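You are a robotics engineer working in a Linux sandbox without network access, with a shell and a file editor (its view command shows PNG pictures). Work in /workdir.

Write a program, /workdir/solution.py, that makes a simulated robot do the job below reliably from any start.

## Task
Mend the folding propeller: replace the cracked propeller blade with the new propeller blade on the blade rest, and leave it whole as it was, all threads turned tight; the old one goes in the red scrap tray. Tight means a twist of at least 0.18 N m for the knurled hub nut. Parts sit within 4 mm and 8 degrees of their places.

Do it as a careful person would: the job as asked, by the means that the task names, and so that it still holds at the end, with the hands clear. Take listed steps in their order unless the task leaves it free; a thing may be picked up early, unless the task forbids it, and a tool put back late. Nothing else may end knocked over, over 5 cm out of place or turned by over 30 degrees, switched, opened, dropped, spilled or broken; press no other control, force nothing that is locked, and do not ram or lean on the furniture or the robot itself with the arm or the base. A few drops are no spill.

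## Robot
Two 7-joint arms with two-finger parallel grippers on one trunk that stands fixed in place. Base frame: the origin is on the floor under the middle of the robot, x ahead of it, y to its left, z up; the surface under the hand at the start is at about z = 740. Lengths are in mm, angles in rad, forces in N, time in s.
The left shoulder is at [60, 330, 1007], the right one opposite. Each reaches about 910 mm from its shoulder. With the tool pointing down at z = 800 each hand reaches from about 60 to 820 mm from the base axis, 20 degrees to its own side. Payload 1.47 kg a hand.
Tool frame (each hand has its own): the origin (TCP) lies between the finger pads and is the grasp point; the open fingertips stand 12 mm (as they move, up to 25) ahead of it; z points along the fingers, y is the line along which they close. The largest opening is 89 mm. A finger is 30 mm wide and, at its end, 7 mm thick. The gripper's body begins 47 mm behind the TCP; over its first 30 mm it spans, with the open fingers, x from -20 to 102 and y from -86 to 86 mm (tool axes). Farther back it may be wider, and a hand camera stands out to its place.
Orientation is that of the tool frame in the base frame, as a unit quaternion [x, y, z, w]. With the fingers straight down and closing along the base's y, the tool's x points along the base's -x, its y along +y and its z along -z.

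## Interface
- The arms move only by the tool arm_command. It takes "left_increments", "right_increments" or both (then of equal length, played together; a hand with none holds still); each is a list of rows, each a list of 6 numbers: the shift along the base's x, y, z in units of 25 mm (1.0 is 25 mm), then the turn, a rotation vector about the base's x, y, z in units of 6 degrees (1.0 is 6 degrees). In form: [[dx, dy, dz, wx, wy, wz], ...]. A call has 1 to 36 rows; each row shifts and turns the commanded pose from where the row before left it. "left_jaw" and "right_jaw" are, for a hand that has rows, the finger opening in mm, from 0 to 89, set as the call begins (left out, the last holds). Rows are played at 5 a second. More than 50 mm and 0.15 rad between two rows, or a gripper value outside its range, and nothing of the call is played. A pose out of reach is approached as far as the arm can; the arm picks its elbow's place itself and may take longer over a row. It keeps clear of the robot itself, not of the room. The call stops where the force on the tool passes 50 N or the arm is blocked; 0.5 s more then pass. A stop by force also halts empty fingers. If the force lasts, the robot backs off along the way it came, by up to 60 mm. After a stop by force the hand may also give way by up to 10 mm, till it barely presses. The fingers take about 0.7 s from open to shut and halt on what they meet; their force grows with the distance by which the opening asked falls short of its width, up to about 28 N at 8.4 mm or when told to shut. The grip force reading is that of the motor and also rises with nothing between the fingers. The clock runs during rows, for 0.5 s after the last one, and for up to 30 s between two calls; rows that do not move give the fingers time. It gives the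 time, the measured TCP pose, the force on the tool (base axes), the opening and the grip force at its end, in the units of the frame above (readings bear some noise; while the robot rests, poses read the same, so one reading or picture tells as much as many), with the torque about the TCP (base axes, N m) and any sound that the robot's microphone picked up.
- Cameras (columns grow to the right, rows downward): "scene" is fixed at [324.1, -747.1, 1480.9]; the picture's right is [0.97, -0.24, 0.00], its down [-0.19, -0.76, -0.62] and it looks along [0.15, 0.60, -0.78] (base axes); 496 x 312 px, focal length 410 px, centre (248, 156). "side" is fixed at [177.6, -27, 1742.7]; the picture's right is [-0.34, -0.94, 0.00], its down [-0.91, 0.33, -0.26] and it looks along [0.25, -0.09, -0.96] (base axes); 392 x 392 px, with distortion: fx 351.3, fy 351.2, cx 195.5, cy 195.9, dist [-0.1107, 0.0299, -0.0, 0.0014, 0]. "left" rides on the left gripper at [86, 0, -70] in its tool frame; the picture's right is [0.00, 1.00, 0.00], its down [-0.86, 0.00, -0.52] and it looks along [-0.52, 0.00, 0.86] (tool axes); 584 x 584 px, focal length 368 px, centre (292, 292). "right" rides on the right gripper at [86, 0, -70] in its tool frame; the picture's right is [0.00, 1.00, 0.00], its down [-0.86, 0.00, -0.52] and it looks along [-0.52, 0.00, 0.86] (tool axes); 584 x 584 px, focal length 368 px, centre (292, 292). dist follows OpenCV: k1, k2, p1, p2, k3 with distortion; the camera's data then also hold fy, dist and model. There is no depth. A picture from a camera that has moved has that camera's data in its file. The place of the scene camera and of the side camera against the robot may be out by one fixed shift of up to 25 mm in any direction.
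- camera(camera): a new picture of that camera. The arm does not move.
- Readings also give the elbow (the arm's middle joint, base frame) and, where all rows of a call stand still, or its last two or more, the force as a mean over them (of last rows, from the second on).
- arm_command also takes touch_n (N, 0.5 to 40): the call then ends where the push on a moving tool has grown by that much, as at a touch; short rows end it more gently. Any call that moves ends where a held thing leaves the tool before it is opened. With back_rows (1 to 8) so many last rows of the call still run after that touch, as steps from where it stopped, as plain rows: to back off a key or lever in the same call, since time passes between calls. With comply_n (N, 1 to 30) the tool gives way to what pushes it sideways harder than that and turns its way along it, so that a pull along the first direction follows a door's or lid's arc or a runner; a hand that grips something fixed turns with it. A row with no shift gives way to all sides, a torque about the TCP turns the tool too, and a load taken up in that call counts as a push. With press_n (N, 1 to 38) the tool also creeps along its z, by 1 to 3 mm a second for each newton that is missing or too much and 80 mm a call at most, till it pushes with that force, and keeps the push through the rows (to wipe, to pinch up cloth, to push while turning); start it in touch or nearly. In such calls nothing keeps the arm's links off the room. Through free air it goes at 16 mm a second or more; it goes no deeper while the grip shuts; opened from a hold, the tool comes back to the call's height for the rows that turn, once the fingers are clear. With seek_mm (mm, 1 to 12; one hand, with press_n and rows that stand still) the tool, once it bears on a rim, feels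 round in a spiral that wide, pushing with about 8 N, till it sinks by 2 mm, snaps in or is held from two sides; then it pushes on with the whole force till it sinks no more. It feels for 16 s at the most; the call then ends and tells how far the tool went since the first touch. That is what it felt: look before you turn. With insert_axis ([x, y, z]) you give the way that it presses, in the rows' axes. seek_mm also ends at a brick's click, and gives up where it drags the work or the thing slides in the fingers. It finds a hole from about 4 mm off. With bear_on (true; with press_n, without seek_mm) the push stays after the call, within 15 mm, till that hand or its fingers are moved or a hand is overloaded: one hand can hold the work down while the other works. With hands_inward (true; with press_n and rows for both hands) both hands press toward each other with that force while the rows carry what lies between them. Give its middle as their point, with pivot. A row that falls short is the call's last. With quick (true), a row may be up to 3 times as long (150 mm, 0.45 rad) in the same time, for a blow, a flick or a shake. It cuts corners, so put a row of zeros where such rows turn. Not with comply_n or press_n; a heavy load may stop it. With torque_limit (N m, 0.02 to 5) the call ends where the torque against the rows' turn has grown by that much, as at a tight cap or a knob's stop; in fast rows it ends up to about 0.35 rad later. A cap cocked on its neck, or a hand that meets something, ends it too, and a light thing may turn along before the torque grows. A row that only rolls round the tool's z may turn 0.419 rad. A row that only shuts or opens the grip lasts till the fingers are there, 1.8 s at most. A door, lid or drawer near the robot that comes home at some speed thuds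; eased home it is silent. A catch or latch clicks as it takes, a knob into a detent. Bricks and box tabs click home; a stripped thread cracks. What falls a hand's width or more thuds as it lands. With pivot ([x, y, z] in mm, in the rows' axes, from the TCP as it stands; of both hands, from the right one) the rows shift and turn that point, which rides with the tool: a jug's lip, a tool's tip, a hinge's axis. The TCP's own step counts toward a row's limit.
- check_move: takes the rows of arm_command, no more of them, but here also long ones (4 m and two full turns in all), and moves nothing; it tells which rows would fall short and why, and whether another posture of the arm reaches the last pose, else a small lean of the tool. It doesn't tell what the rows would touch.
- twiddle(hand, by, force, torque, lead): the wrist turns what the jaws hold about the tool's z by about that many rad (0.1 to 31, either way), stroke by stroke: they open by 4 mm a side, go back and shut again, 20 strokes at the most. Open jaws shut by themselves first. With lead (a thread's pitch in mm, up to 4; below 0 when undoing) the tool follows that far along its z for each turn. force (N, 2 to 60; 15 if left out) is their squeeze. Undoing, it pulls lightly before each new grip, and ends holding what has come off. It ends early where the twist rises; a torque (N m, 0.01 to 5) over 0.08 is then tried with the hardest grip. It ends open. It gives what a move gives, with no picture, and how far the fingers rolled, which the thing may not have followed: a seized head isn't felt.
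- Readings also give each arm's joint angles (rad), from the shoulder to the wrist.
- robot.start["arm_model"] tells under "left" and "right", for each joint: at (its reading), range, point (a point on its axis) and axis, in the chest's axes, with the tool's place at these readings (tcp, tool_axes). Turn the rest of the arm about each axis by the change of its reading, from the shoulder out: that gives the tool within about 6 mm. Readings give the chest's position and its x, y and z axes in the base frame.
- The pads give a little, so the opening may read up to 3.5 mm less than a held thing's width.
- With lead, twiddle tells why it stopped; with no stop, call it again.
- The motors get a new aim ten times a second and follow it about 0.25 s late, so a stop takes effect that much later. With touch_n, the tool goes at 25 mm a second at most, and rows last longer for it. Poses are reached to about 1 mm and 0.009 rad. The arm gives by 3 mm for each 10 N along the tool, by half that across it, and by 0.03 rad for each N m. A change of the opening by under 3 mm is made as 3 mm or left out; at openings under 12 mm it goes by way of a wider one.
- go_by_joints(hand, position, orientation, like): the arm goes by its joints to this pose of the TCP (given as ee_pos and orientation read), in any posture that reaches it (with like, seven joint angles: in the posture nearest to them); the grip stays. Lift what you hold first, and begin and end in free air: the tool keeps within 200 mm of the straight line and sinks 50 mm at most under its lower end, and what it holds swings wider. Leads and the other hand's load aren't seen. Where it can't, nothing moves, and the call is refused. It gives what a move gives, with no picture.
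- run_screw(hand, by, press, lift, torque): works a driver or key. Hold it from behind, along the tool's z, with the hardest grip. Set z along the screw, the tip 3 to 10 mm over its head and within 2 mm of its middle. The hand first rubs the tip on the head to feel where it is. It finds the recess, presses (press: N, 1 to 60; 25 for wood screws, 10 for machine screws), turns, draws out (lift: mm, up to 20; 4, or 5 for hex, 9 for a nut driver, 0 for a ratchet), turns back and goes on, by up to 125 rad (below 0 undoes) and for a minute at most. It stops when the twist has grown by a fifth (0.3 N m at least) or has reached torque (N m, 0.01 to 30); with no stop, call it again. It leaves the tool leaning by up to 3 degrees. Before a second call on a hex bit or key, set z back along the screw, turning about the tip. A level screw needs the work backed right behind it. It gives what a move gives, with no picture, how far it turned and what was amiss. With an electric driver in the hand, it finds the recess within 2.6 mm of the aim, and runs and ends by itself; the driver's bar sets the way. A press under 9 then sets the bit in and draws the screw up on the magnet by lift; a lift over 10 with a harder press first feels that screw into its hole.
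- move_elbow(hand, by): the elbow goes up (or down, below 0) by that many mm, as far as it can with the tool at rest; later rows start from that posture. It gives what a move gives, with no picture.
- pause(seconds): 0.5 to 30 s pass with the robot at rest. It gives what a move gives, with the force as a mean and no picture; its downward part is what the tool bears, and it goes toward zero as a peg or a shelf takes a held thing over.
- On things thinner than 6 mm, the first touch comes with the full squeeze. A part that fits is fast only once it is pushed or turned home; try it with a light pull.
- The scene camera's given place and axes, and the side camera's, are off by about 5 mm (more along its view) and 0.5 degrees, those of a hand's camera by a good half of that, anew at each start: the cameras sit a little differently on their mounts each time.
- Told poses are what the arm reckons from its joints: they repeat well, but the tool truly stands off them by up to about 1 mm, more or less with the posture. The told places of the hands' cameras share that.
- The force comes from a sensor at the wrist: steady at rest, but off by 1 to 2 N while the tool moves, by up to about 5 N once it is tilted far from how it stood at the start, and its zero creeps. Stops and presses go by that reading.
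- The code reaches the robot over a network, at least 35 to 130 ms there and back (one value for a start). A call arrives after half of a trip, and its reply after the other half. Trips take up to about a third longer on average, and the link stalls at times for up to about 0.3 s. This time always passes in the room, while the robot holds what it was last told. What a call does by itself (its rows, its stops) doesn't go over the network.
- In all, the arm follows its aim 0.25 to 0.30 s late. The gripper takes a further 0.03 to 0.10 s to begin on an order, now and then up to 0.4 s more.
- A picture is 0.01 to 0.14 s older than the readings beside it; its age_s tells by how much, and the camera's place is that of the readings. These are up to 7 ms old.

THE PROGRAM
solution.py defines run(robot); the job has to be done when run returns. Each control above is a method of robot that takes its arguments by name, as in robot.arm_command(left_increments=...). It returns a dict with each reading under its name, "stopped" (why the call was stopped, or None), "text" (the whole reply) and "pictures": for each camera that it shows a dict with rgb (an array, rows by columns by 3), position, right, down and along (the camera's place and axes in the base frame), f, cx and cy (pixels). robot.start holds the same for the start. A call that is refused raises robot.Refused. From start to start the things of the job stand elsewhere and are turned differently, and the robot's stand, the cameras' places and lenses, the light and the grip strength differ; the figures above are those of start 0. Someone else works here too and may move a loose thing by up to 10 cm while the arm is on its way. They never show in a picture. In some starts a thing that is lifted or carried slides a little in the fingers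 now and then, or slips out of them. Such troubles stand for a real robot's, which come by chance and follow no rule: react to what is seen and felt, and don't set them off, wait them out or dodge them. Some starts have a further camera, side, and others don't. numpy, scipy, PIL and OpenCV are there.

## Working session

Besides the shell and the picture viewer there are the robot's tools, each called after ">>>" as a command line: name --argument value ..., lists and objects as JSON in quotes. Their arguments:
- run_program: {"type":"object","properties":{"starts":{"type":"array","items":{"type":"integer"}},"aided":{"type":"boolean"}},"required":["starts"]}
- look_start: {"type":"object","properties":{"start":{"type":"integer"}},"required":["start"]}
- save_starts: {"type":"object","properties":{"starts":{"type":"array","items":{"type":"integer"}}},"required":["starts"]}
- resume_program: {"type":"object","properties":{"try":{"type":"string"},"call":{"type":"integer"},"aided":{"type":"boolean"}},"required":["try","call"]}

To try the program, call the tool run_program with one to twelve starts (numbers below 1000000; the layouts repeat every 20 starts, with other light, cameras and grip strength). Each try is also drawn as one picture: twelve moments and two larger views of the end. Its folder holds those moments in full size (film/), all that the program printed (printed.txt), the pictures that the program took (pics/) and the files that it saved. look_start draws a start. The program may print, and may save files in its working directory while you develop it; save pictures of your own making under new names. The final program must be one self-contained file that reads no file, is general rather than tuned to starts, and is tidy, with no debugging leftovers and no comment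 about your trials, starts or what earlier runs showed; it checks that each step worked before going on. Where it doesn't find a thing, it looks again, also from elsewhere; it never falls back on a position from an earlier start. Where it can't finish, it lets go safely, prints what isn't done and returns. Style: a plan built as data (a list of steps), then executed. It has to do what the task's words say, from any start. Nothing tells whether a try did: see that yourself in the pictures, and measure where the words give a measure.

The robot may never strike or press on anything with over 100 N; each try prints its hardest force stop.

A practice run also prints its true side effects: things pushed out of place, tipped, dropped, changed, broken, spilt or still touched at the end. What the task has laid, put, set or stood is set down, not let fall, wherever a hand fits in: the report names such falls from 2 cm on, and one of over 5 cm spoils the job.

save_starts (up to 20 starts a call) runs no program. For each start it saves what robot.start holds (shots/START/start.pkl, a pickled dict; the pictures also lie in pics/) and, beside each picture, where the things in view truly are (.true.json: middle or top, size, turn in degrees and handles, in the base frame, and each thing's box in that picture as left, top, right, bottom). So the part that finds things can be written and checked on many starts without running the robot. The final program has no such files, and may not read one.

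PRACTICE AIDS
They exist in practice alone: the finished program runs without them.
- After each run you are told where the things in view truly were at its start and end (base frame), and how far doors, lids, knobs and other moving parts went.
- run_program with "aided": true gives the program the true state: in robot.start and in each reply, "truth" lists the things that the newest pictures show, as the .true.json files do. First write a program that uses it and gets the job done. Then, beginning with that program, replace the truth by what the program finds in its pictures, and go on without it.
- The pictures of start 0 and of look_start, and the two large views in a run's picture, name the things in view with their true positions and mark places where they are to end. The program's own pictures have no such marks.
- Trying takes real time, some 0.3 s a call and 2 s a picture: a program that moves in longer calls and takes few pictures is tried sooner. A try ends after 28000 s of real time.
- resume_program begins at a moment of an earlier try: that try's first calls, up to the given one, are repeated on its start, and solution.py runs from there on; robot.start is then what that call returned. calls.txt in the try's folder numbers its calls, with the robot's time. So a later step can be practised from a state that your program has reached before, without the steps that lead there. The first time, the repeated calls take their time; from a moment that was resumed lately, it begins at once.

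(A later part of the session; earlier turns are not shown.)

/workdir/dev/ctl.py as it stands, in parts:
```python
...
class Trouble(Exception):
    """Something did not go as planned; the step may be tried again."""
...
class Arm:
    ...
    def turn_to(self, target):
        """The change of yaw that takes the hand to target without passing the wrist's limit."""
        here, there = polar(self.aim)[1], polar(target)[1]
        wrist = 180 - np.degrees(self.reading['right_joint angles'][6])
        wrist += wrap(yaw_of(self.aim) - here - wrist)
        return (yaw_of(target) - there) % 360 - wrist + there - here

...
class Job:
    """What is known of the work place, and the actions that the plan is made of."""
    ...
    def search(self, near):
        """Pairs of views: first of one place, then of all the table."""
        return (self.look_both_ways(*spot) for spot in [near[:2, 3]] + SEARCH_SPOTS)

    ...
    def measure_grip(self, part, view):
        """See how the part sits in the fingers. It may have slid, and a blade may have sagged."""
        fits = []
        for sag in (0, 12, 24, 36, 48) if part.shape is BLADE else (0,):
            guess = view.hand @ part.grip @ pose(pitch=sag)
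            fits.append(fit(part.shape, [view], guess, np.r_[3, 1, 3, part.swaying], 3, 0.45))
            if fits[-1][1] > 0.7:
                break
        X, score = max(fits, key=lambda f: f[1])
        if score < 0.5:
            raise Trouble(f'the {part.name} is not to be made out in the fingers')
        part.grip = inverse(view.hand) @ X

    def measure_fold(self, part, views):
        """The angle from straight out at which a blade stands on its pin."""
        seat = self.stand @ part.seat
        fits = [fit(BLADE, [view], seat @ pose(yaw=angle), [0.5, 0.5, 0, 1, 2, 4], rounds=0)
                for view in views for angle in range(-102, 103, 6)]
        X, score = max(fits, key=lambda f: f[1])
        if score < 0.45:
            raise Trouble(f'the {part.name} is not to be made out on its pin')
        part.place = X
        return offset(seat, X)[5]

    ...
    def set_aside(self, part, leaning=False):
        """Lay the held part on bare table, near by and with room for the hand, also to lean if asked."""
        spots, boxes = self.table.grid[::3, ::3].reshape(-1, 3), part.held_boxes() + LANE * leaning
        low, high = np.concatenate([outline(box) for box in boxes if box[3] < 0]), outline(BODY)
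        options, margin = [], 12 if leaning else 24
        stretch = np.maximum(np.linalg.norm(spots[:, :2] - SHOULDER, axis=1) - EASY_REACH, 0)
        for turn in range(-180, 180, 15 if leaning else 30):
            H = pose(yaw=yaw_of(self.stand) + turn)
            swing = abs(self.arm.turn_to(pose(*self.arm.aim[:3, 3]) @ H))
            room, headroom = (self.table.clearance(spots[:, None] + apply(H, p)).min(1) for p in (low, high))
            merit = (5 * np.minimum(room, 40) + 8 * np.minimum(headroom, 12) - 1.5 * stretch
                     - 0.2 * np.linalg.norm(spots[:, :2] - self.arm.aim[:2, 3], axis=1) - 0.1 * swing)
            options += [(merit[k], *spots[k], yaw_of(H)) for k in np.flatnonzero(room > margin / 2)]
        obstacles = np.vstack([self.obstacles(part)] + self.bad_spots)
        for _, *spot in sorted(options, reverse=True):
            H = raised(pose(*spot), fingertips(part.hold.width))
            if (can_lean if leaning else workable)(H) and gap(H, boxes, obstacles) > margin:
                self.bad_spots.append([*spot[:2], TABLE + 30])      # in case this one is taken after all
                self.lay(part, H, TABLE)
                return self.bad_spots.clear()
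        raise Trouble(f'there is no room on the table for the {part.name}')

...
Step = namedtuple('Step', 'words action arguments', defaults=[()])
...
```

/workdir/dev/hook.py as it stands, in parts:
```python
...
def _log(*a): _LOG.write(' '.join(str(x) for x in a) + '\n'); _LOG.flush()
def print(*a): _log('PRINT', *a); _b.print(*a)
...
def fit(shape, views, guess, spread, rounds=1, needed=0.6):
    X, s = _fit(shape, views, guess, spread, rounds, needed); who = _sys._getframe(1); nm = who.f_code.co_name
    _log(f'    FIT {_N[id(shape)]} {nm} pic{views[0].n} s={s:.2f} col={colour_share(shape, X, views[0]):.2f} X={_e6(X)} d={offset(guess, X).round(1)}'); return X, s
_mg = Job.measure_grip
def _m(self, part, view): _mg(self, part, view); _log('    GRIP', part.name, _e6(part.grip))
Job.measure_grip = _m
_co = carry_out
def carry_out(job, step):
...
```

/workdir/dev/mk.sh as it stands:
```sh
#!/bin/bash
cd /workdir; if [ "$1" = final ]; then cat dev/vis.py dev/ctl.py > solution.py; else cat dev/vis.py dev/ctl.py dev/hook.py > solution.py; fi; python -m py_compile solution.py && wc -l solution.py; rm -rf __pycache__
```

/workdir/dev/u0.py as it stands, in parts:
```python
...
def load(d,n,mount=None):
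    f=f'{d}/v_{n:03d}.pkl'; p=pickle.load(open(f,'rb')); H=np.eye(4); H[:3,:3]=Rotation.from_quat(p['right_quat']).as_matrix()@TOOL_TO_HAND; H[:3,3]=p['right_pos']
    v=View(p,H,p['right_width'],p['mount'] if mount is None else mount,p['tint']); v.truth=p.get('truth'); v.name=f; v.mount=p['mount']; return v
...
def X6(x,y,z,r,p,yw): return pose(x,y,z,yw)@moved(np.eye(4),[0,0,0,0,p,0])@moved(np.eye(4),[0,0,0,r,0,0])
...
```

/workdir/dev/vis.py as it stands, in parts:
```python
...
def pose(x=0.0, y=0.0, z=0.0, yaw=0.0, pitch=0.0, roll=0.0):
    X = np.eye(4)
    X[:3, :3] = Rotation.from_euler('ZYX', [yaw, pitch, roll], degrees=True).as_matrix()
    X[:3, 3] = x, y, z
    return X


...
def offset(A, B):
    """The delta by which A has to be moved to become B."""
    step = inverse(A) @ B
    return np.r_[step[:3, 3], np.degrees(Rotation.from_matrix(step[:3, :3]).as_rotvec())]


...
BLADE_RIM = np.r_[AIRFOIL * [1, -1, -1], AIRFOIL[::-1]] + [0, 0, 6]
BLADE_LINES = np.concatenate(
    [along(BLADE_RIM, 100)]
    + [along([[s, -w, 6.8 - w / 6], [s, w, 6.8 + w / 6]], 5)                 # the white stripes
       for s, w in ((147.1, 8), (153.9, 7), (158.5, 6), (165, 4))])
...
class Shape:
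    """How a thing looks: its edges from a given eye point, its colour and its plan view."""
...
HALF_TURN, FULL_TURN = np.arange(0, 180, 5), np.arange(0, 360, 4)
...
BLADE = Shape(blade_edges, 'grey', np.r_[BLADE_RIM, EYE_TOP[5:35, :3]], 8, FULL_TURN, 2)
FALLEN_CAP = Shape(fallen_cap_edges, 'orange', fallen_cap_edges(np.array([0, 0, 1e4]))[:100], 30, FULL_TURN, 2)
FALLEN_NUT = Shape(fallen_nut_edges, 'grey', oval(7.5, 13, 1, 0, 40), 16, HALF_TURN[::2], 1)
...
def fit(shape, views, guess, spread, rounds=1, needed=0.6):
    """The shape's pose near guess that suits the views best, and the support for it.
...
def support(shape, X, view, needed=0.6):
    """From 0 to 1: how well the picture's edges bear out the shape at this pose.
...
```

```bash
cd /workdir; awk '/^== set both|^== see that/{f=1} f{print} /^== done/{f=0}' runs/044_start133/log.txt | grep 'FIT BLADE' | head -5; for s in 133 126 130 132; do echo "=== $s"; awk '/^== set both|^== see that/{f=1; print} f&&/FIT BLADE/{print} /^== done/{f=0}' runs/044_start$s/log.txt | awk '/^==/{print; next} {split($5,a,"="); if (a[2]>0.5) print}' | cut -c1-150; done
```

```text
    FIT BLADE measure_fold pic34 s=0.42 col=0.65 X=[424.4 -48.1 798.   -0.5  -0.4 164.1] d=[-0.2  0.9  0.  -0.5 -0.4 -2. ]
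    FIT BLADE measure_fold pic34 s=0.42 col=0.61 X=[424.2 -48.  798.   -0.6  -1.5 171.5] d=[ 0.1  0.9  0.  -0.6 -1.5 -0.7]
    FIT BLADE measure_fold pic34 s=0.41 col=0.57 X=[424.4 -48.  798.   -0.7  -0.2 178.1] d=[-0.1  0.9  0.  -0.7 -0.2 -0.1]
    FIT BLADE measure_fold pic34 s=0.41 col=0.54 X=[ 424.3  -48.1  798.    -0.6   -0.9 -176.8] d=[ 0.2  1.   0.  -0.6 -0.9 -1. ]
    FIT BLADE measure_fold pic34 s=0.44 col=0.54 X=[ 424.7  -48.   798.    -0.6    1.3 -172.1] d=[-0.1  0.9  0.  -0.6  1.3 -2.3]
=== 133
== set both blades straight
    FIT BLADE measure_fold pic34 s=0.74 col=0.97 X=[424.6 -47.9 798.    0.8   1.2 -91.5] d=[0.8 0.4 0.  0.8 1.2 6.3]
    FIT BLADE measure_fold pic34 s=0.74 col=0.97 X=[424.6 -47.9 798.    0.8   1.2 -91.5] d=[0.8 0.3 0.  0.8 1.2 0.3]
    FIT BLADE measure_fold pic35 s=0.52 col=0.70 X=[ 424.1  -47.2  798.    -1.1    1.3 -123. ] d=[ 0.3 -0.2  0.  -1.1  1.3 -1.1]
    FIT BLADE measure_fold pic35 s=0.53 col=0.76 X=[ 424.1  -47.2  798.    -0.9    1.4 -117.9] d=[ 0.2 -0.2  0.  -0.8  1.4 -2. ]
    FIT BLADE measure_fold pic35 s=0.55 col=0.79 X=[ 424.1  -47.2  798.    -0.7    1.5 -110.4] d=[ 0.2 -0.2  0.  -0.7  1.5 -0.6]
    FIT BLADE measure_fold pic35 s=0.56 col=0.85 X=[424.2 -47.3 798.   -0.3   1.6 -98. ] d=[ 0.2 -0.1  0.  -0.4  1.6  5.9]
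    FIT BLADE measure_fold pic35 s=0.80 col=0.98 X=[424.4 -47.  798.    0.3   3.  -91.5] d=[-0.2  0.   0.   0.1  3.   6.3]
    FIT BLADE measure_fold pic35 s=0.80 col=0.98 X=[424.4 -46.9 798.    0.2   3.  -91.5] d=[-0.2  0.   0.   0.1  3.   0.3]
    FIT BLADE measure_fold pic35 s=0.80 col=0.98 X=[424.4 -46.9 798.    0.    3.  -91.5] d=[-0.2  0.   0.   0.2  3.  -5.7]
    FIT BLADE measure_fold pic35 s=0.60 col=0.79 X=[424.3 -47.3 798.    0.    1.7 -82.5] d=[ 0.1 -0.1  0.   0.1  1.7 -2.7]
    FIT BLADE measure_fold pic35 s=0.55 col=0.80 X=[424.3 -47.3 798.    0.3   1.4 -72.9] d=[ 0.2 -0.1  0.   0.2  1.4  1. ]
    FIT BLADE measure_fold pic35 s=0.55 col=0.77 X=[424.3 -47.4 798.    0.3   1.2 -64.7] d=[ 0.2 -0.1  0.   0.3  1.2  3.1]
    FIT BLADE measure_fold pic35 s=0.54 col=0.73 X=[424.3 -47.3 798.    0.5   1.5 -61.6] d=[ 0.1 -0.1  0.   0.5  1.5  0.2]
    FIT BLADE measure_fold pic35 s=0.52 col=0.66 X=[424.5 -47.3 798.    0.6   1.4 -57.8] d=[ 0.2 -0.   0.   0.6  1.4 -2. ]
    FIT BLADE measure_fold pic35 s=0.51 col=0.66 X=[424.4 -47.3 798.    0.6   1.3 -51.6] d=[ 0.1 -0.1  0.   0.6  1.3 -1.8]
    FIT BLADE measure_fold pic35 s=0.51 col=0.61 X=[424.3 -47.4 798.    0.5   0.9 -43.2] d=[ 0.2 -0.3  0.   0.5  0.9  0.6]
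    FIT BLADE measure_fold pic34 s=0.55 col=0.58 X=[426.4   6.5 798.   -0.4   0.3  40.3] d=[-0.  -0.4  0.  -0.4  0.3  0.1]
    FIT BLADE measure_fold pic34 s=0.59 col=0.66 X=[426.4   6.5 798.   -0.3   0.7  47.5] d=[-0.1 -0.5  0.  -0.3  0.7  1.4]
    FIT BLADE measure_fold pic34 s=0.59 col=0.66 X=[426.4   6.4 798.   -0.5   0.6  54.3] d=[-0.2 -0.5  0.  -0.5  0.6  2.1]
    FIT BLADE measure_fold pic34 s=0.60 col=0.69 X=[426.5   6.5 798.   -0.5   0.5  57.1] d=[-0.2 -0.5  0.  -0.5  0.5 -1.1]
    FIT BLADE measure_fold pic34 s=0.60 col=0.78 X=[426.4   6.4 798.   -0.4   0.7  63.3] d=[-0.3 -0.4  0.  -0.4  0.7 -0.8]
    FIT BLADE measure_fold pic34 s=0.59 col=0.74 X=[426.4   6.4 798.   -0.3   0.9  69.5] d=[-0.3 -0.4  0.  -0.3  0.9 -0.7]
    FIT BLADE measure_fold pic34 s=0.62 col=0.81 X=[426.4   6.4 798.   -0.    1.2  77.6] d=[-0.4 -0.3  0.  -0.   1.2  1.5]
    FIT BLADE measure_fold pic34 s=0.80 col=0.99 X=[426.2   6.3 798.    0.5   1.5  88.2] d=[-0.6 -0.2  0.   0.4  1.5  6. ]
    FIT BLADE measure_fold pic34 s=0.80 col=0.99 X=[426.2   6.3 798.    0.5   1.5  88.2] d=[-0.6 -0.1  0.   0.5  1.5  0. ]
    FIT BLADE measure_fold pic34 s=0.80 col=0.99 X=[426.2   6.3 798.    0.4   1.5  88.2] d=[-0.6 -0.1  0.   0.5  1.5 -5.9]
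    FIT BLADE measure_fold pic34 s=0.60 col=0.82 X=[426.3   6.4 798.    0.4   1.   97.3] d=[-0.5 -0.1  0.   0.4  1.  -2.9]
    FIT BLADE measure_fold pic34 s=0.56 col=0.76 X=[426.2   6.4 798.    0.6   0.8 107. ] d=[-0.5  0.   0.   0.6  0.8  0.8]
    FIT BLADE measure_fold pic34 s=0.59 col=0.72 X=[426.2   6.4 798.    0.8   0.5 113.3] d=[-0.4  0.1  0.   0.8  0.5  1.2]
    FIT BLADE measure_fold pic34 s=0.59 col=0.65 X=[426.2   6.4 798.    0.8   0.4 120.2] d=[-0.4  0.1  0.   0.8  0.4  2. ]
    FIT BLADE measure_fold pic34 s=0.58 col=0.68 X=[426.2   6.4 798.    0.8   0.4 124.4] d=[-0.4  0.2  0.   0.8  0.4  0.2]
    FIT BLADE measure_fold pic34 s=0.58 col=0.72 X=[426.2   6.4 798.    0.8   0.3 129.5] d=[-0.4  0.2  0.   0.8  0.3 -0.6]
    FIT BLADE measure_fold pic34 s=0.61 col=0.65 X=[426.3   6.4 798.    0.6   0.4 135.7] d=[-0.4  0.2  0.   0.6  0.4 -0.5]
    FIT BLADE measure_fold pic34 s=0.52 col=0.64 X=[426.2   6.4 798.    0.8  -0.  141.7] d=[-0.3  0.3  0.   0.8 -0.  -0.5]
    FIT BLADE measure_fold pic34 s=0.53 col=0.79 X=[426.5   6.4 798.    0.9   0.9 178.4] d=[-0.4  0.5  0.   0.9  0.9  0.2]
    FIT BLADE measure_fold pic35 s=0.67 col=0.83 X=[425.9   6.7 798.   -0.2   1.6  87.8] d=[-0.2  0.2  0.  -0.3  1.6  5.6]
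    FIT BLADE measure_fold pic35 s=0.70 col=0.84 X=[426.    6.7 798.    1.2   1.8  88.2] d=[-0.2  0.2  0.   1.2  1.8  0. ]
    FIT BLADE measure_fold pic35 s=0.70 col=0.84 X=[426.    6.7 798.    1.2   1.8  88.2] d=[-0.2  0.2  0.   1.3  1.7 -6. ]
== see that both blades are still straight
    FIT BLADE measure_fold pic44 s=0.59 col=0.48 X=[424.1 -48.  798.    0.    0.9 -91.4] d=[ 1.  -0.2  0.  -0.   0.9  6.5]
    FIT BLADE measure_fold pic44 s=0.59 col=0.48 X=[424.1 -48.  798.   -0.1   0.9 -91.4] d=[ 0.9 -0.2  0.  -0.1  0.9  0.4]
    FIT BLADE measure_fold pic45 s=0.56 col=0.40 X=[424.3 -47.2 798.   -0.2   0.3 -91.5] d=[ 0.1 -0.1  0.  -0.2  0.3  6.4]
    FIT BLADE measure_fold pic45 s=0.56 col=0.40 X=[424.3 -47.2 798.   -0.2   0.2 -91.5] d=[ 0.1 -0.1  0.  -0.2  0.2  0.4]
    FIT BLADE measure_fold pic45 s=0.56 col=0.40 X=[424.3 -47.2 798.   -0.2   0.2 -91.5] d=[ 0.  -0.1  0.  -0.2  0.2 -5.6]
    FIT BLADE measure_fold pic44 s=0.63 col=0.52 X=[425.7   6.8 798.    0.1   0.3  88.4] d=[-0.1  0.4  0.   0.   0.3  6.2]
    FIT BLADE measure_fold pic44 s=0.63 col=0.53 X=[425.8   6.8 798.    0.2   0.4  88.5] d=[-0.1  0.4  0.   0.2  0.4  0.3]
    FIT BLADE measure_fold pic44 s=0.63 col=0.53 X=[425.8   6.7 798.    0.2   0.4  88.5] d=[-0.1  0.3  0.   0.2  0.4 -5.7]
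    FIT BLADE measure_fold pic45 s=0.60 col=0.38 X=[425.9   7.7 798.    0.2   1.2  88.3] d=[0.8 0.2 0.  0.2 1.2 0.2]
    FIT BLADE measure_fold pic45 s=0.60 col=0.38 X=[425.9   7.7 798.    0.2   1.2  88.3] d=[ 0.8  0.1  0.   0.3  1.1 -5.8]
=== 126
== set both blades straight
    FIT BLADE measure_fold pic30 s=0.77 col=0.95 X=[ 592.7 -199.6  798.     0.7    1.7 -102.6] d=[ 0.3 -0.1  0.   0.6  1.7  6.5]
    FIT BLADE measure_fold pic30 s=0.77 col=0.95 X=[ 592.7 -199.6  798.     0.6    1.7 -102.6] d=[ 0.3 -0.1  0.   0.6  1.7  0.5]
    FIT BLADE measure_fold pic30 s=0.77 col=0.95 X=[ 592.7 -199.6  798.     0.6    1.7 -102.6] d=[ 0.3 -0.2  0.   0.6  1.6 -5.5]
    FIT BLADE measure_fold pic31 s=0.52 col=0.73 X=[ 592.5 -199.1  798.    -1.2    0.6 -127.6] d=[-0.  -0.5  0.  -1.2  0.6 -0.4]
    FIT BLADE measure_fold pic31 s=0.53 col=0.75 X=[ 592.5 -199.   798.    -1.1    0.9 -121.9] d=[-0.1 -0.5  0.  -1.1  0.9 -0.8]
    FIT BLADE measure_fold pic31 s=0.53 col=0.76 X=[ 592.5 -199.1  798.    -1.     0.9 -118.6] d=[-0.1 -0.4  0.  -1.   0.9 -3.5]
    FIT BLADE measure_fold pic31 s=0.81 col=0.97 X=[ 592.9 -198.8  798.     0.2    2.8 -102.4] d=[-0.5 -0.2  0.   0.1  2.8  6.6]
    FIT BLADE measure_fold pic31 s=0.81 col=0.97 X=[ 592.9 -198.8  798.     0.2    2.9 -102.4] d=[-0.5 -0.1  0.   0.1  2.9  0.7]
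    FIT BLADE measure_fold pic31 s=0.81 col=0.97 X=[ 592.8 -198.8  798.     0.1    2.9 -102.4] d=[-0.5 -0.1  0.   0.2  2.9 -5.3]
    FIT BLADE measure_fold pic31 s=0.58 col=0.77 X=[ 592.6 -199.2  798.    -0.6    1.1  -91.6] d=[-0.2 -0.2  0.  -0.6  1.1 -0.5]
    FIT BLADE measure_fold pic31 s=0.59 col=0.74 X=[ 592.6 -199.2  798.    -0.6    0.9  -87. ] d=[-0.2 -0.3  0.  -0.6  0.9 -1.9]
    FIT BLADE measure_fold pic31 s=0.54 col=0.76 X=[ 592.7 -199.2  798.    -0.2    1.1  -79. ] d=[-0.2 -0.2  0.  -0.2  1.1  0.1]
    FIT BLADE measure_fold pic31 s=0.56 col=0.77 X=[ 592.8 -199.2  798.     0.2    1.2  -70.2] d=[-0.2  0.   0.   0.2  1.2  2.9]
    FIT BLADE measure_fold pic31 s=0.56 col=0.76 X=[ 592.8 -199.3  798.     0.1    0.9  -68.5] d=[-0.1 -0.1  0.   0.1  0.9 -1.4]
    FIT BLADE measure_fold pic31 s=0.53 col=0.70 X=[ 592.8 -199.3  798.     0.1    0.7  -65.1] d=[-0.1 -0.   0.   0.1  0.7 -4. ]
    FIT BLADE measure_fold pic30 s=0.53 col=0.64 X=[ 605.  -146.9  798.    -0.8    0.6   41.8] d=[-0.2 -0.   0.  -0.8  0.6  0.9]
    FIT BLADE measure_fold pic30 s=0.56 col=0.66 X=[ 605.  -146.9  798.    -0.7    0.9   45.9] d=[-0.2  0.   0.  -0.7  0.9 -1. ]
    FIT BLADE measure_fold pic30 s=0.59 col=0.76 X=[ 605.  -146.9  798.    -0.8    0.8   52.7] d=[-0.2  0.   0.  -0.8  0.8 -0.2]
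    FIT BLADE measure_fold pic30 s=0.60 col=0.74 X=[ 604.9 -146.9  798.    -0.5    1.4   58.7] d=[-0.3  0.1  0.  -0.5  1.4 -0.2]
    FIT BLADE measure_fold pic30 s=0.59 col=0.81 X=[ 604.9 -146.9  798.    -0.5    1.4   66. ] d=[-0.2  0.1  0.  -0.5  1.4  1.1]
    FIT BLADE measure_fold pic30 s=0.82 col=0.96 X=[ 604.8 -147.1  798.     0.4    2.6   76.9] d=[-0.4  0.2  0.   0.2  2.7  6. ]
    FIT BLADE measure_fold pic30 s=0.82 col=0.96 X=[ 604.8 -147.1  798.     0.3    2.7   76.9] d=[-0.4  0.2  0.   0.3  2.7 -0. ]
    FIT BLADE measure_fold pic30 s=0.82 col=0.96 X=[ 604.8 -147.1  798.     0.2    2.7   76.9] d=[-0.4  0.3  0.   0.4  2.7 -6. ]
    FIT BLADE measure_fold pic30 s=0.82 col=0.96 X=[ 604.9 -147.2  798.     0.1    2.6   77. ] d=[ -0.4   0.2   0.    0.4   2.6 -11.9]
    FIT BLADE measure_fold pic30 s=0.55 col=0.77 X=[ 604.9 -147.   798.     0.2    1.6   95.5] d=[-0.2  0.2  0.   0.2  1.6  0.6]
    FIT BLADE measure_fold pic30 s=0.56 col=0.72 X=[ 604.9 -147.   798.     0.4    1.6  102.7] d=[-0.1  0.3  0.   0.4  1.6  1.8]
    FIT BLADE measure_fold pic30 s=0.57 col=0.67 X=[ 604.9 -147.   798.     0.5    1.8  108.6] d=[-0.1  0.3  0.   0.4  1.9  1.7]
    FIT BLADE measure_fold pic30 s=0.56 col=0.66 X=[ 604.9 -147.   798.     0.4    1.9  109. ] d=[-0.1  0.2  0.   0.4  1.9 -3.9]
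    FIT BLADE measure_fold pic30 s=0.53 col=0.64 X=[ 605.  -147.   798.     0.4    1.7  114.9] d=[-0.1  0.2  0.   0.5  1.7 -4. ]
    FIT BLADE measure_fold pic30 s=0.53 col=0.62 X=[ 605.  -147.   798.     0.6    1.4  123.5] d=[-0.1  0.2  0.   0.6  1.4 -1.4]
    FIT BLADE measure_fold pic31 s=0.76 col=0.87 X=[ 604.9 -146.2  798.     1.1    1.3   76.9] d=[0.5 0.4 0.  1.  1.4 5.9]
    FIT BLADE measure_fold pic31 s=0.76 col=0.87 X=[ 604.9 -146.2  798.     1.     1.3   76.9] d=[ 0.5  0.3  0.   1.   1.3 -0. ]
    FIT BLADE measure_fold pic31 s=0.84 col=0.90 X=[ 605.  -146.5  798.     0.2    3.1   77. ] d=[ 0.2  0.1  0.   0.4  3.1 -5.9]
== see that both blades are still straight
    FIT BLADE measure_fold pic40 s=0.51 col=0.48 X=[ 592.4 -200.   798.    -0.2    2.9 -102.4] d=[ 0.7 -0.2  0.  -0.4  2.9  6.7]
    FIT BLADE measure_fold pic40 s=0.60 col=0.49 X=[ 592.4 -200.2  798.     0.3    0.9 -102.4] d=[ 0.9 -0.3  0.   0.3  0.9  0.7]
    FIT BLADE measure_fold pic40 s=0.54 col=0.49 X=[ 591.9 -200.3  798.    -0.     0.9 -101.7] d=[ 1.  -0.9  0.  -0.   0.9 -4.6]
    FIT BLADE measure_fold pic41 s=0.60 col=0.51 X=[ 593.2 -199.2  798.     0.3    0.1 -102.4] d=[-0.2  0.3  0.   0.3  0.1  6.7]
    FIT BLADE measure_fold pic41 s=0.59 col=0.51 X=[ 593.2 -199.2  798.     0.3    0.1 -102.4] d=[-0.2  0.3  0.   0.3  0.1  0.7]
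    FIT BLADE measure_fold pic41 s=0.61 col=0.51 X=[ 593.2 -199.2  798.     0.3    0.  -102.4] d=[-0.2  0.3  0.   0.3  0.  -5.3]
    FIT BLADE measure_fold pic40 s=0.65 col=0.53 X=[ 604.6 -146.9  798.     0.2    0.4   76.7] d=[-0.3  0.4  0.   0.2  0.5  5.8]
    FIT BLADE measure_fold pic40 s=0.65 col=0.53 X=[ 604.7 -147.   798.     0.5    0.3   76.9] d=[-0.3  0.3  0.   0.5  0.3 -0. ]
    FIT BLADE measure_fold pic40 s=0.65 col=0.53 X=[ 604.8 -147.   798.     0.6    0.2   76.9] d=[-0.3  0.3  0.   0.6  0.2 -6. ]
    FIT BLADE measure_fold pic40 s=0.63 col=0.53 X=[ 605.  -147.2  798.     0.9   -0.3   77.1] d=[ -0.4   0.1   0.    0.9  -0.4 -11.8]
    FIT BLADE measure_fold pic41 s=0.51 col=0.42 X=[ 605.6 -145.7  798.    -0.7    2.5   77. ] d=[ 1.1 -0.1  0.  -0.8  2.4  6.1]
    FIT BLADE measure_fold pic41 s=0.61 col=0.45 X=[ 605.6 -145.5  798.     0.1    0.5   76.9] d=[ 1.3 -0.2  0.   0.1  0.5  0. ]
    FIT BLADE measure_fold pic41 s=0.51 col=0.42 X=[ 605.6 -145.7  798.    -0.8    2.5   77. ] d=[ 1.1 -0.3  0.  -0.7  2.5 -5.9]
=== 130
== set both blades straight
    FIT BLADE measure_fold pic31 s=0.70 col=0.97 X=[ 457.5 -169.5  798.     0.4    1.6 -104.5] d=[0.1 0.2 0.  0.3 1.6 6.1]
    FIT BLADE measure_fold pic31 s=0.70 col=0.97 X=[ 457.5 -169.5  798.     0.4    1.6 -104.4] d=[0.2 0.2 0.  0.4 1.6 0.1]
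    FIT BLADE measure_fold pic31 s=0.70 col=0.97 X=[ 457.4 -169.5  798.     0.2    1.6 -104.4] d=[ 0.2  0.1  0.   0.3  1.6 -5.9]
    FIT BLADE measure_fold pic32 s=0.52 col=0.81 X=[ 457.1 -169.2  798.    -1.2    1.  -133.3] d=[ 0.1 -0.2  0.  -1.2  1.   1.3]
    FIT BLADE measure_fold pic32 s=0.55 col=0.86 X=[ 457.1 -169.2  798.    -1.3    1.4 -128.8] d=[ 0.  -0.2  0.  -1.3  1.4 -0.3]
    FIT BLADE measure_fold pic32 s=0.52 col=0.85 X=[ 457.1 -169.3  798.    -1.2    1.1 -123.6] d=[ 0.1 -0.2  0.  -1.2  1.1 -1. ]
    FIT BLADE measure_fold pic32 s=0.51 col=0.86 X=[ 457.2 -169.3  798.    -0.8    1.5 -111.5] d=[ 0.1 -0.1  0.  -0.9  1.4  5.1]
    FIT BLADE measure_fold pic32 s=0.77 col=0.95 X=[ 457.3 -169.   798.    -0.3    2.9 -104.4] d=[-0.2 -0.1  0.  -0.5  2.8  6.1]
    FIT BLADE measure_fold pic32 s=0.76 col=0.95 X=[ 457.3 -169.   798.    -0.4    2.9 -104.4] d=[-0.2 -0.1  0.  -0.4  2.9  0.1]
    FIT BLADE measure_fold pic32 s=0.76 col=0.95 X=[ 457.3 -169.   798.    -0.5    2.9 -104.4] d=[-0.2 -0.1  0.  -0.4  2.9 -5.9]
    FIT BLADE measure_fold pic32 s=0.55 col=0.78 X=[ 457.2 -169.4  798.    -0.5    1.6  -94.9] d=[ 0.1 -0.1  0.  -0.4  1.6 -2.3]
    FIT BLADE measure_fold pic32 s=0.52 col=0.77 X=[ 457.2 -169.4  798.    -0.2    1.5  -85.7] d=[ 0.1 -0.1  0.  -0.3  1.5  0.8]
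    FIT BLADE measure_fold pic32 s=0.54 col=0.83 X=[ 457.3 -169.3  798.     0.1    1.7  -79.2] d=[ 0.  -0.1  0.   0.   1.7  1.4]
    FIT BLADE measure_fold pic32 s=0.55 col=0.77 X=[ 457.3 -169.4  798.     0.1    1.3  -72.3] d=[ 0.1 -0.1  0.   0.1  1.3  2.3]
    FIT BLADE measure_fold pic32 s=0.54 col=0.76 X=[ 457.3 -169.4  798.     0.3    1.5  -69.9] d=[ 0.1 -0.   0.   0.3  1.5 -1.4]
    FIT BLADE measure_fold pic32 s=0.52 col=0.75 X=[ 457.3 -169.4  798.     0.3    1.2  -65.8] d=[ 0.1 -0.1  0.   0.3  1.2 -3.3]
    FIT BLADE measure_fold pic31 s=0.60 col=0.64 X=[ 471.1 -117.2  798.    -1.1    0.9   41.5] d=[ 0.  -0.3  0.  -1.1  0.9  2. ]
    FIT BLADE measure_fold pic31 s=0.59 col=0.67 X=[ 471.2 -117.2  798.    -1.1    0.7   44.4] d=[ 0.1 -0.3  0.  -1.1  0.7 -1.1]
    FIT BLADE measure_fold pic31 s=0.60 col=0.76 X=[ 471.1 -117.2  798.    -0.9    1.1   50.7] d=[-0.  -0.3  0.  -0.9  1.1 -0.8]
    FIT BLADE measure_fold pic31 s=0.63 col=0.74 X=[ 471.  -117.3  798.    -0.7    1.9   57.8] d=[-0.2 -0.3  0.  -0.7  1.9  0.4]
    FIT BLADE measure_fold pic31 s=0.61 col=0.81 X=[ 471.1 -117.2  798.    -0.8    1.4   64.1] d=[-0.1 -0.3  0.  -0.8  1.4  0.6]
    FIT BLADE measure_fold pic31 s=0.85 col=1.00 X=[ 470.9 -117.5  798.     0.2    3.1   75.3] d=[-0.5 -0.2  0.   0.   3.1  5.9]
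    FIT BLADE measure_fold pic31 s=0.85 col=1.00 X=[ 470.9 -117.5  798.     0.1    3.2   75.3] d=[-0.5 -0.1  0.   0.1  3.2 -0.1]
    FIT BLADE measure_fold pic31 s=0.85 col=1.00 X=[ 470.9 -117.5  798.     0.     3.2   75.3] d=[-0.5 -0.1  0.   0.2  3.2 -6.1]
    FIT BLADE measure_fold pic31 s=0.59 col=0.87 X=[ 471.1 -117.2  798.    -0.5    1.7   82.5] d=[-0.2 -0.2  0.  -0.4  1.7 -5. ]
    FIT BLADE measure_fold pic31 s=0.58 col=0.82 X=[ 471.1 -117.2  798.    -0.     1.8   95.9] d=[-0.2 -0.2  0.  -0.1  1.8  2.4]
    FIT BLADE measure_fold pic31 s=0.60 col=0.76 X=[ 471.  -117.2  798.     0.2    1.7  101. ] d=[-0.2 -0.1  0.   0.1  1.7  1.5]
    FIT BLADE measure_fold pic31 s=0.61 col=0.69 X=[ 471.  -117.2  798.     0.3    1.7  107.7] d=[-0.2 -0.1  0.   0.3  1.7  2.3]
    FIT BLADE measure_fold pic31 s=0.61 col=0.67 X=[ 471.1 -117.2  798.     0.3    1.8  107.9] d=[-0.2 -0.1  0.   0.3  1.8 -3.5]
    FIT BLADE measure_fold pic31 s=0.57 col=0.64 X=[ 471.1 -117.2  798.     0.4    1.5  115.3] d=[-0.2 -0.1  0.   0.4  1.5 -2.2]
    FIT BLADE measure_fold pic31 s=0.57 col=0.64 X=[ 471.1 -117.1  798.     0.5    1.3  123.2] d=[-0.2 -0.1  0.   0.5  1.3 -0.3]
    FIT BLADE measure_fold pic31 s=0.55 col=0.62 X=[ 471.  -117.1  798.     0.5    0.7  129.6] d=[-0.1 -0.1  0.   0.5  0.7  0.1]
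    FIT BLADE measure_fold pic31 s=0.53 col=0.66 X=[ 471.1 -117.1  798.     0.7    1.3  135.7] d=[-0.2 -0.   0.   0.7  1.3  0.2]
    FIT BLADE measure_fold pic31 s=0.55 col=0.68 X=[ 471.  -117.1  798.     0.6    0.5  139.2] d=[-0.1 -0.   0.   0.6  0.5 -2.2]
    FIT BLADE measure_fold pic32 s=0.78 col=0.88 X=[ 470.7 -116.8  798.     1.3    1.4   75.2] d=[0.1 0.3 0.  1.2 1.4 5.7]
    FIT BLADE measure_fold pic32 s=0.78 col=0.88 X=[ 470.7 -116.8  798.     1.2    1.4   75.2] d=[ 0.2  0.2  0.   1.2  1.4 -0.3]
    FIT BLADE measure_fold pic32 s=0.85 col=0.88 X=[ 470.8 -117.1  798.     0.4    3.3   75.4] d=[-0.1  0.1  0.   0.6  3.3 -6.1]
== see that both blades are still straight
    FIT BLADE measure_fold pic41 s=0.58 col=0.46 X=[ 457.2 -170.4  798.     0.2    0.9 -104.3] d=[1.1 0.3 0.  0.2 0.9 6.3]
    FIT BLADE measure_fold pic41 s=0.57 col=0.46 X=[ 457.3 -170.3  798.     0.1    0.8 -104.3] d=[1.  0.3 0.  0.1 0.8 0.2]
    FIT BLADE measure_fold pic42 s=0.60 col=0.41 X=[ 457.5 -169.2  798.    -0.1    0.1 -104.5] d=[-0.1  0.2  0.  -0.1  0.1  6.1]
    FIT BLADE measure_fold pic42 s=0.60 col=0.41 X=[ 457.5 -169.2  798.    -0.1    0.1 -104.4] d=[-0.1  0.2  0.  -0.1  0.1  0.1]
    FIT BLADE measure_fold pic42 s=0.60 col=0.41 X=[ 457.5 -169.2  798.    -0.1    0.1 -104.4] d=[-0.1  0.2  0.  -0.1  0.1 -5.9]
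    FIT BLADE measure_fold pic41 s=0.63 col=0.53 X=[ 471.  -117.2  798.     0.3    0.7   75.1] d=[-0.1 -0.2  0.   0.3  0.7  5.7]
    FIT BLADE measure_fold pic41 s=0.64 col=0.53 X=[ 471.1 -117.2  798.     0.4    0.5   75.2] d=[-0.1 -0.2  0.   0.4  0.5 -0.3]
    FIT BLADE measure_fold pic41 s=0.64 col=0.53 X=[ 471.1 -117.2  798.     0.4    0.5   75.2] d=[-0.1 -0.2  0.   0.4  0.4 -6.3]
    FIT BLADE measure_fold pic42 s=0.59 col=0.44 X=[ 471.2 -116.1  798.     0.4    0.6   75.2] d=[0.9 0.  0.  0.4 0.6 5.8]
    FIT BLADE measure_fold pic42 s=0.59 col=0.44 X=[ 471.2 -116.1  798.     0.4    0.6   75.2] d=[ 0.9 -0.   0.   0.4  0.6 -0.2]
    FIT BLADE measure_fold pic42 s=0.51 col=0.45 X=[ 471.2 -116.3  798.    -0.7    2.6   75.4] d=[ 0.7 -0.2  0.  -0.5  2.7 -6. ]
=== 132
== set both blades straight
    FIT BLADE measure_fold pic30 s=0.77 col=0.96 X=[ 512.4 -289.7  798.     1.2    1.7  -80.8] d=[ 0.2 -0.3  0.   1.1  1.7  6.6]
    FIT BLADE measure_fold pic30 s=0.77 col=0.96 X=[ 512.4 -289.7  798.     1.2    1.7  -80.8] d=[ 0.1 -0.3  0.   1.2  1.7  0.6]
    FIT BLADE measure_fold pic30 s=0.67 col=0.96 X=[ 512.3 -290.1  798.     0.9   -0.6  -80.4] d=[ 0.5 -0.5  0.   0.9 -0.7 -5. ]
    FIT BLADE measure_fold pic31 s=0.55 col=0.64 X=[ 512.5 -289.9  798.    -0.7   -0.8 -141.4] d=[ 0.4  0.1  0.  -0.7 -0.8  0. ]
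    FIT BLADE measure_fold pic31 s=0.59 col=0.62 X=[ 512.6 -289.8  798.    -0.7   -0.4 -135. ] d=[ 0.3  0.1  0.  -0.7 -0.4  0.4]
    FIT BLADE measure_fold pic31 s=0.59 col=0.63 X=[ 512.6 -289.6  798.    -0.9    0.6 -130.6] d=[ 0.1 -0.   0.  -0.9  0.6 -1.2]
    FIT BLADE measure_fold pic31 s=0.59 col=0.68 X=[ 512.6 -289.7  798.    -0.8    0.3 -122.4] d=[ 0.2 -0.   0.  -0.8  0.3  1.1]
    FIT BLADE measure_fold pic31 s=0.62 col=0.70 X=[ 512.6 -289.6  798.    -1.     0.8 -115.8] d=[ 0.1 -0.1  0.  -1.   0.7  1.6]
    FIT BLADE measure_fold pic31 s=0.61 col=0.73 X=[ 512.6 -289.6  798.    -1.1    0.6 -113.4] d=[ 0.2 -0.1  0.  -1.1  0.6 -2. ]
    FIT BLADE measure_fold pic31 s=0.59 col=0.79 X=[ 512.6 -289.6  798.    -0.7    1.  -106.6] d=[ 0.1 -0.1  0.  -0.7  1.  -1.2]
    FIT BLADE measure_fold pic31 s=0.60 col=0.80 X=[ 512.7 -289.6  798.    -0.4    1.2 -100.4] d=[ 0.1 -0.   0.  -0.4  1.2 -1. ]
    FIT BLADE measure_fold pic31 s=0.59 col=0.85 X=[ 512.8 -289.6  798.     0.     1.3  -89. ] d=[ 0.   0.   0.  -0.   1.3  4.4]
    FIT BLADE measure_fold pic31 s=0.82 col=0.97 X=[ 512.7 -289.5  798.     0.3    2.1  -81.1] d=[-0.1  0.   0.   0.2  2.1  6.3]
    FIT BLADE measure_fold pic31 s=0.82 col=0.97 X=[ 512.7 -289.5  798.     0.3    2.1  -81.1] d=[-0.1  0.   0.   0.2  2.1  0.3]
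    FIT BLADE measure_fold pic31 s=0.82 col=0.97 X=[ 512.7 -289.5  798.     0.2    2.1  -81.1] d=[-0.1 -0.   0.   0.3  2.1 -5.7]
    FIT BLADE measure_fold pic31 s=0.58 col=0.78 X=[ 512.9 -289.6  798.     0.5    0.9  -70. ] d=[ 0.1  0.1  0.   0.5  0.9 -0.6]
    FIT BLADE measure_fold pic31 s=0.62 col=0.80 X=[ 512.9 -289.7  798.     0.7    0.7  -63.7] d=[ 0.2  0.1  0.   0.7  0.7 -0.2]
    FIT BLADE measure_fold pic31 s=0.58 col=0.82 X=[ 512.9 -289.6  798.     0.7    0.7  -57.2] d=[0.1 0.  0.  0.7 0.7 0.3]
    FIT BLADE measure_fold pic31 s=0.59 col=0.66 X=[ 512.9 -289.6  798.     0.8    0.5  -48.9] d=[0.2 0.1 0.  0.8 0.5 2.5]
    FIT BLADE measure_fold pic31 s=0.59 col=0.65 X=[ 512.8 -289.7  798.     0.5    0.4  -45.5] d=[ 0.2 -0.1  0.   0.5  0.4 -0. ]
    FIT BLADE measure_fold pic31 s=0.57 col=0.65 X=[ 512.7 -289.7  798.     0.4    1.   -39.5] d=[ 0.  -0.1  0.   0.5  1.  -0.1]
    FIT BLADE measure_fold pic30 s=0.57 col=0.60 X=[ 504.7 -235.9  798.    -0.8   -2.1   37.4] d=[ 0.2  0.2  0.  -0.8 -2.1 -1.1]
    FIT BLADE measure_fold pic30 s=0.60 col=0.59 X=[ 504.4 -236.2  798.    -0.9    0.1   45.1] d=[-0.2  0.2  0.  -0.9  0.1  0.6]
    FIT BLADE measure_fold pic30 s=0.60 col=0.62 X=[ 504.4 -236.2  798.    -0.8    0.4   50.2] d=[-0.3  0.2  0.  -0.8  0.4 -0.4]
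    FIT BLADE measure_fold pic30 s=0.61 col=0.70 X=[ 504.4 -236.2  798.    -0.7    0.6   56.9] d=[-0.2  0.2  0.  -0.7  0.6  0.3]
    FIT BLADE measure_fold pic30 s=0.62 col=0.71 X=[ 504.4 -236.2  798.    -0.6    0.7   63.9] d=[-0.2  0.3  0.  -0.6  0.7  1.3]
    FIT BLADE measure_fold pic30 s=0.62 col=0.75 X=[ 504.4 -236.3  798.    -0.7    1.    66.3] d=[-0.2  0.3  0.  -0.7  1.  -2.3]
    FIT BLADE measure_fold pic30 s=0.63 col=0.82 X=[ 504.4 -236.3  798.    -0.6    1.3   73.6] d=[-0.3  0.3  0.  -0.6  1.3 -1. ]
    FIT BLADE measure_fold pic30 s=0.64 col=0.83 X=[ 504.3 -236.3  798.    -0.4    1.4   79.3] d=[-0.3  0.3  0.  -0.4  1.4 -1.3]
    FIT BLADE measure_fold pic30 s=0.63 col=0.86 X=[ 504.3 -236.4  798.    -0.1    1.7   88.4] d=[-0.3  0.4  0.  -0.1  1.7  1.8]
    FIT BLADE measure_fold pic30 s=0.87 col=1.00 X=[ 504.2 -236.5  798.     0.7    2.3   98.5] d=[-0.3  0.5  0.   0.6  2.4  5.9]
    FIT BLADE measure_fold pic30 s=0.87 col=1.00 X=[ 504.2 -236.5  798.     0.6    2.5   98.5] d=[-0.3  0.6  0.   0.6  2.5 -0. ]
    FIT BLADE measure_fold pic30 s=0.87 col=1.00 X=[ 504.2 -236.6  798.     0.5    2.6   98.5] d=[-0.3  0.6  0.   0.7  2.6 -6. ]
    FIT BLADE measure_fold pic30 s=0.62 col=0.82 X=[ 504.2 -236.4  798.     0.4    1.7  106.4] d=[-0.1  0.5  0.   0.5  1.7 -4.2]
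    FIT BLADE measure_fold pic30 s=0.61 col=0.77 X=[ 504.3 -236.4  798.     0.7    1.7  116.2] d=[-0.1  0.5  0.   0.7  1.7 -0.4]
    FIT BLADE measure_fold pic30 s=0.63 col=0.75 X=[ 504.2 -236.4  798.     0.8    1.3  123.5] d=[0.  0.5 0.  0.8 1.3 1. ]
    FIT BLADE measure_fold pic30 s=0.61 col=0.64 X=[ 504.2 -236.4  798.     0.9    1.   130.5] d=[0.1 0.5 0.  0.9 1.1 1.9]
    FIT BLADE measure_fold pic30 s=0.60 col=0.65 X=[ 504.2 -236.4  798.     0.9    0.8  133.4] d=[ 0.2  0.5  0.   0.9  0.8 -1.2]
    FIT BLADE measure_fold pic30 s=0.58 col=0.64 X=[ 504.1 -236.2  798.     0.7   -0.3  140.3] d=[ 0.4  0.4  0.   0.7 -0.3 -0.3]
    FIT BLADE measure_fold pic31 s=0.52 col=0.66 X=[ 504.5 -235.8  798.     0.     0.5   86. ] d=[ 0.4  0.3  0.   0.   0.5 -0.5]
    FIT BLADE measure_fold pic31 s=0.67 col=0.93 X=[ 504.  -235.5  798.     1.5   -0.7   98.2] d=[ 0.6  0.6  0.   1.5 -0.6  5.6]
    FIT BLADE measure_fold pic31 s=0.77 col=0.93 X=[ 504.3 -235.9  798.     1.5    1.6   98.5] d=[ 0.3  0.4  0.   1.5  1.6 -0.1]
    FIT BLADE measure_fold pic31 s=0.77 col=0.93 X=[ 504.3 -235.9  798.     1.5    1.6   98.5] d=[ 0.3  0.3  0.   1.6  1.5 -6.1]
== see that both blades are still straight
    FIT BLADE measure_fold pic40 s=0.64 col=0.47 X=[ 513.1 -290.6  798.    -0.5    0.8  -80.9] d=[ 1.1  0.2  0.  -0.5  0.8  0.5]
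    FIT BLADE measure_fold pic40 s=0.63 col=0.47 X=[ 513.  -290.5  798.    -0.5    0.8  -80.9] d=[ 1.   0.1  0.  -0.4  0.8 -5.5]
    FIT BLADE measure_fold pic41 s=0.66 col=0.43 X=[ 512.9 -289.5  798.    -0.4    0.6  -81. ] d=[-0.   0.1  0.  -0.4  0.6  6.4]
    FIT BLADE measure_fold pic41 s=0.67 col=0.43 X=[ 512.8 -289.5  798.    -0.4    0.7  -81. ] d=[-0.   0.1  0.  -0.4  0.7  0.5]
    FIT BLADE measure_fold pic41 s=0.67 col=0.43 X=[ 512.8 -289.5  798.    -0.4    0.6  -81. ] d=[-0.   0.1  0.  -0.3  0.7 -5.5]
    FIT BLADE measure_fold pic40 s=0.67 col=0.53 X=[ 504.7 -236.3  798.    -0.2    0.4   98.5] d=[-0.1  0.   0.  -0.3  0.4  5.9]
    FIT BLADE measure_fold pic40 s=0.66 col=0.53 X=[ 504.7 -236.3  798.    -0.2    0.4   98.5] d=[-0.1  0.   0.  -0.2  0.4 -0.1]
    FIT BLADE measure_fold pic40 s=0.67 col=0.53 X=[ 504.7 -236.3  798.    -0.3    0.5   98.5] d=[-0.1  0.   0.  -0.3  0.5 -6.1]
    FIT BLADE measure_fold pic41 s=0.62 col=0.44 X=[ 504.6 -235.   798.     0.3    0.8   98.7] d=[1.1 0.1 0.  0.3 0.8 6.1]
    FIT BLADE measure_fold pic41 s=0.62 col=0.44 X=[ 504.6 -235.   798.     0.3    0.8   98.7] d=[ 1.1 -0.1  0.   0.3  0.8  0.1]
    FIT BLADE measure_fold pic41 s=0.62 col=0.44 X=[ 504.6 -235.1  798.     0.3    0.8   98.7] d=[ 1.1 -0.2  0.   0.4  0.8 -5.9]
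```

```bash
cd /workdir; cat > dev/u11.py <<'EOF'
exec(open('/workdir/dev/u0.py').read().split("if __name__")[0])
import re,sys
VANE = Shape(lambda eye: BLADE_LINES[BLADE_LINES[:, 0] > 30], 'grey', BLADE_RIM, 8, FULL_TURN, 2)
for d in sys.argv[1:]:
    txt=open(d+'/log.txt').read()
    S=X6(*map(float,re.search(r'== done.*stand \[(.*?)\]',txt)[1].split()))
    pics=sorted({int(p) for p in re.findall(r'measure_fold pic(\d+)',txt)})
    for a,b in zip(pics[::2],pics[1::2]):
        views=[load(d,a),load(d,b)]
        for seat in (pose(27,0,58),pose(-27,0,58,180)):
            seat=S@seat
            out=[]
            for vs in ([views[0]],[views[1]],views):
                fits=[fit(VANE,vs,seat@pose(yaw=ang),[0.5,0.5,0,1,2,4],rounds=0) for ang in range(-102,103,6)]
                X,s=max(fits,key=lambda f:f[1]); y=offset(seat,X)[5]
                s2=max(sc for Y,sc in fits if abs(offset(seat,Y)[5]-y)>3)
                out.append(f'{y:5.1f} s={s:.2f} next={s2:.2f}')
            print(d[-3:],a,' | '.join(out))
EOF
python dev/u11.py runs/044_start133 runs/044_start126 runs/044_start130 runs/044_start132
```

```text
133 34   0.2 s=0.93 next=0.36 |   0.2 s=0.38 next=0.32 |   0.2 s=0.65 next=0.28
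133 34  90.2 s=0.34 next=0.34 |   0.0 s=0.76 next=0.31 |   0.0 s=0.55 next=0.28
133 44   0.4 s=0.92 next=0.36 |   0.3 s=0.39 next=0.30 |   0.3 s=0.66 next=0.26
133 44   0.2 s=0.36 next=0.35 |   0.2 s=0.90 next=0.33 |   0.1 s=0.62 next=0.27
126 30   0.6 s=0.76 next=0.29 |   0.6 s=0.41 next=0.22 |   0.5 s=0.67 next=0.22
126 30   0.1 s=0.40 next=0.24 |   0.1 s=0.94 next=0.27 |   0.1 s=0.67 next=0.22
126 40   0.6 s=0.94 next=0.32 |   0.6 s=0.40 next=0.23 |   0.4 s=0.65 next=0.22
126 40  -0.1 s=0.42 next=0.24 |   0.0 s=0.95 next=0.22 |  -0.1 s=0.67 next=0.19
130 31   0.1 s=0.73 next=0.25 |   0.1 s=0.38 next=0.30 |   0.1 s=0.55 next=0.23
130 31  -0.1 s=0.40 next=0.29 |  -0.2 s=0.93 next=0.28 |  -0.1 s=0.66 next=0.25
130 41   0.1 s=0.90 next=0.24 |   0.0 s=0.37 next=0.27 |   0.2 s=0.63 next=0.21
130 41  -0.4 s=0.38 next=0.28 |  -0.3 s=0.94 next=0.31 |  -0.3 s=0.66 next=0.28
132 30   0.5 s=0.76 next=0.27 |   0.3 s=0.37 next=0.29 |   0.4 s=0.57 next=0.26
132 30  -0.1 s=0.36 next=0.32 |  -0.0 s=0.77 next=0.38 |  -0.2 s=0.65 next=0.27
132 40   0.5 s=0.93 next=0.32 |   0.4 s=0.38 next=0.29 |   0.6 s=0.66 next=0.27
132 40  -0.1 s=0.36 next=0.34 |   0.1 s=0.94 next=0.39 |   0.1 s=0.66 next=0.36
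```

```bash
cd /workdir; python - <<'EOF'
p='dev/vis.py'; s=open(p).read()
s=s.replace("""FALLEN_CAP = Shape(""","""VANE = Shape(lambda eye: BLADE_LINES[BLADE_LINES[:, 0] > 30], 'grey', BLADE_RIM, 8, FULL_TURN, 2)
FALLEN_CAP = Shape(""",1)
open(p,'w').write(s)
p='dev/ctl.py'; s=open(p).read()
s=s.replace("fits = [fit(BLADE, [view], seat @ pose(yaw=angle)","fits = [fit(VANE, [view], seat @ pose(yaw=angle)")
s=s.replace("""        if score < 0.45:
            raise Trouble(f'the {part.name} is not to be made out on its pin')""","""        if score < 0.5:
            raise Trouble(f'the {part.name} is not to be made out on its pin')""")
s=s.replace("swing = abs(self.arm.turn_to(pose(*self.arm.aim[:3, 3]) @ H))","twist = abs(self.arm.turn_to(pose(*self.arm.aim[:3, 3]) @ H))").replace("- 0.1 * swing)","- 0.1 * twist)")
open(p,'w').write(s)
p='dev/hook.py'; s=open(p).read()
s=s.replace("    _log(f'    FIT {_N","    if nm != 'measure_fold': _log(f'    FIT {_N").replace("d={offset(guess, X).round(1)}'); return X, s","d={offset(guess, X).round(1)}')\n    return X, s")
s=s.replace("_co = carry_out","""_mf = Job.measure_fold
def _f(self, part, views): a = _mf(self, part, views); _log('    FOLD', part.name, f'{a:.1f}', 'pic', views[0].n, 's', max(round(support(VANE, part.place, v), 2) for v in views)); return a
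Job.measure_fold = _f
_co = carry_out""")
open(p,'w').write(s)
EOF
cat > dev/foldhook.py <<'EOF'

_mp0 = make_plan
def make_plan(job):
    plan = _mp0(job); out = []
    for s in plan:
        out.append(s)
        if 'lift off the blade clamp' in s.words: out += [Step('TEST fold old', job.fold, (50, job.old))]
        if 'new blade on its pin' in s.words: out += [Step('TEST fold new', job.fold, (40, job.new)), Step('TEST fold other', job.fold, (-20, job.other))]
        if 'put the hub nut back' in s.words: out += [Step('TEST fold new', job.fold, (-30, job.new)), Step('TEST fold other', job.fold, (8, job.other))]
    return out
EOF
dev/mk.sh && cat dev/foldhook.py >> solution.py
```

```text
1493 solution.py
```

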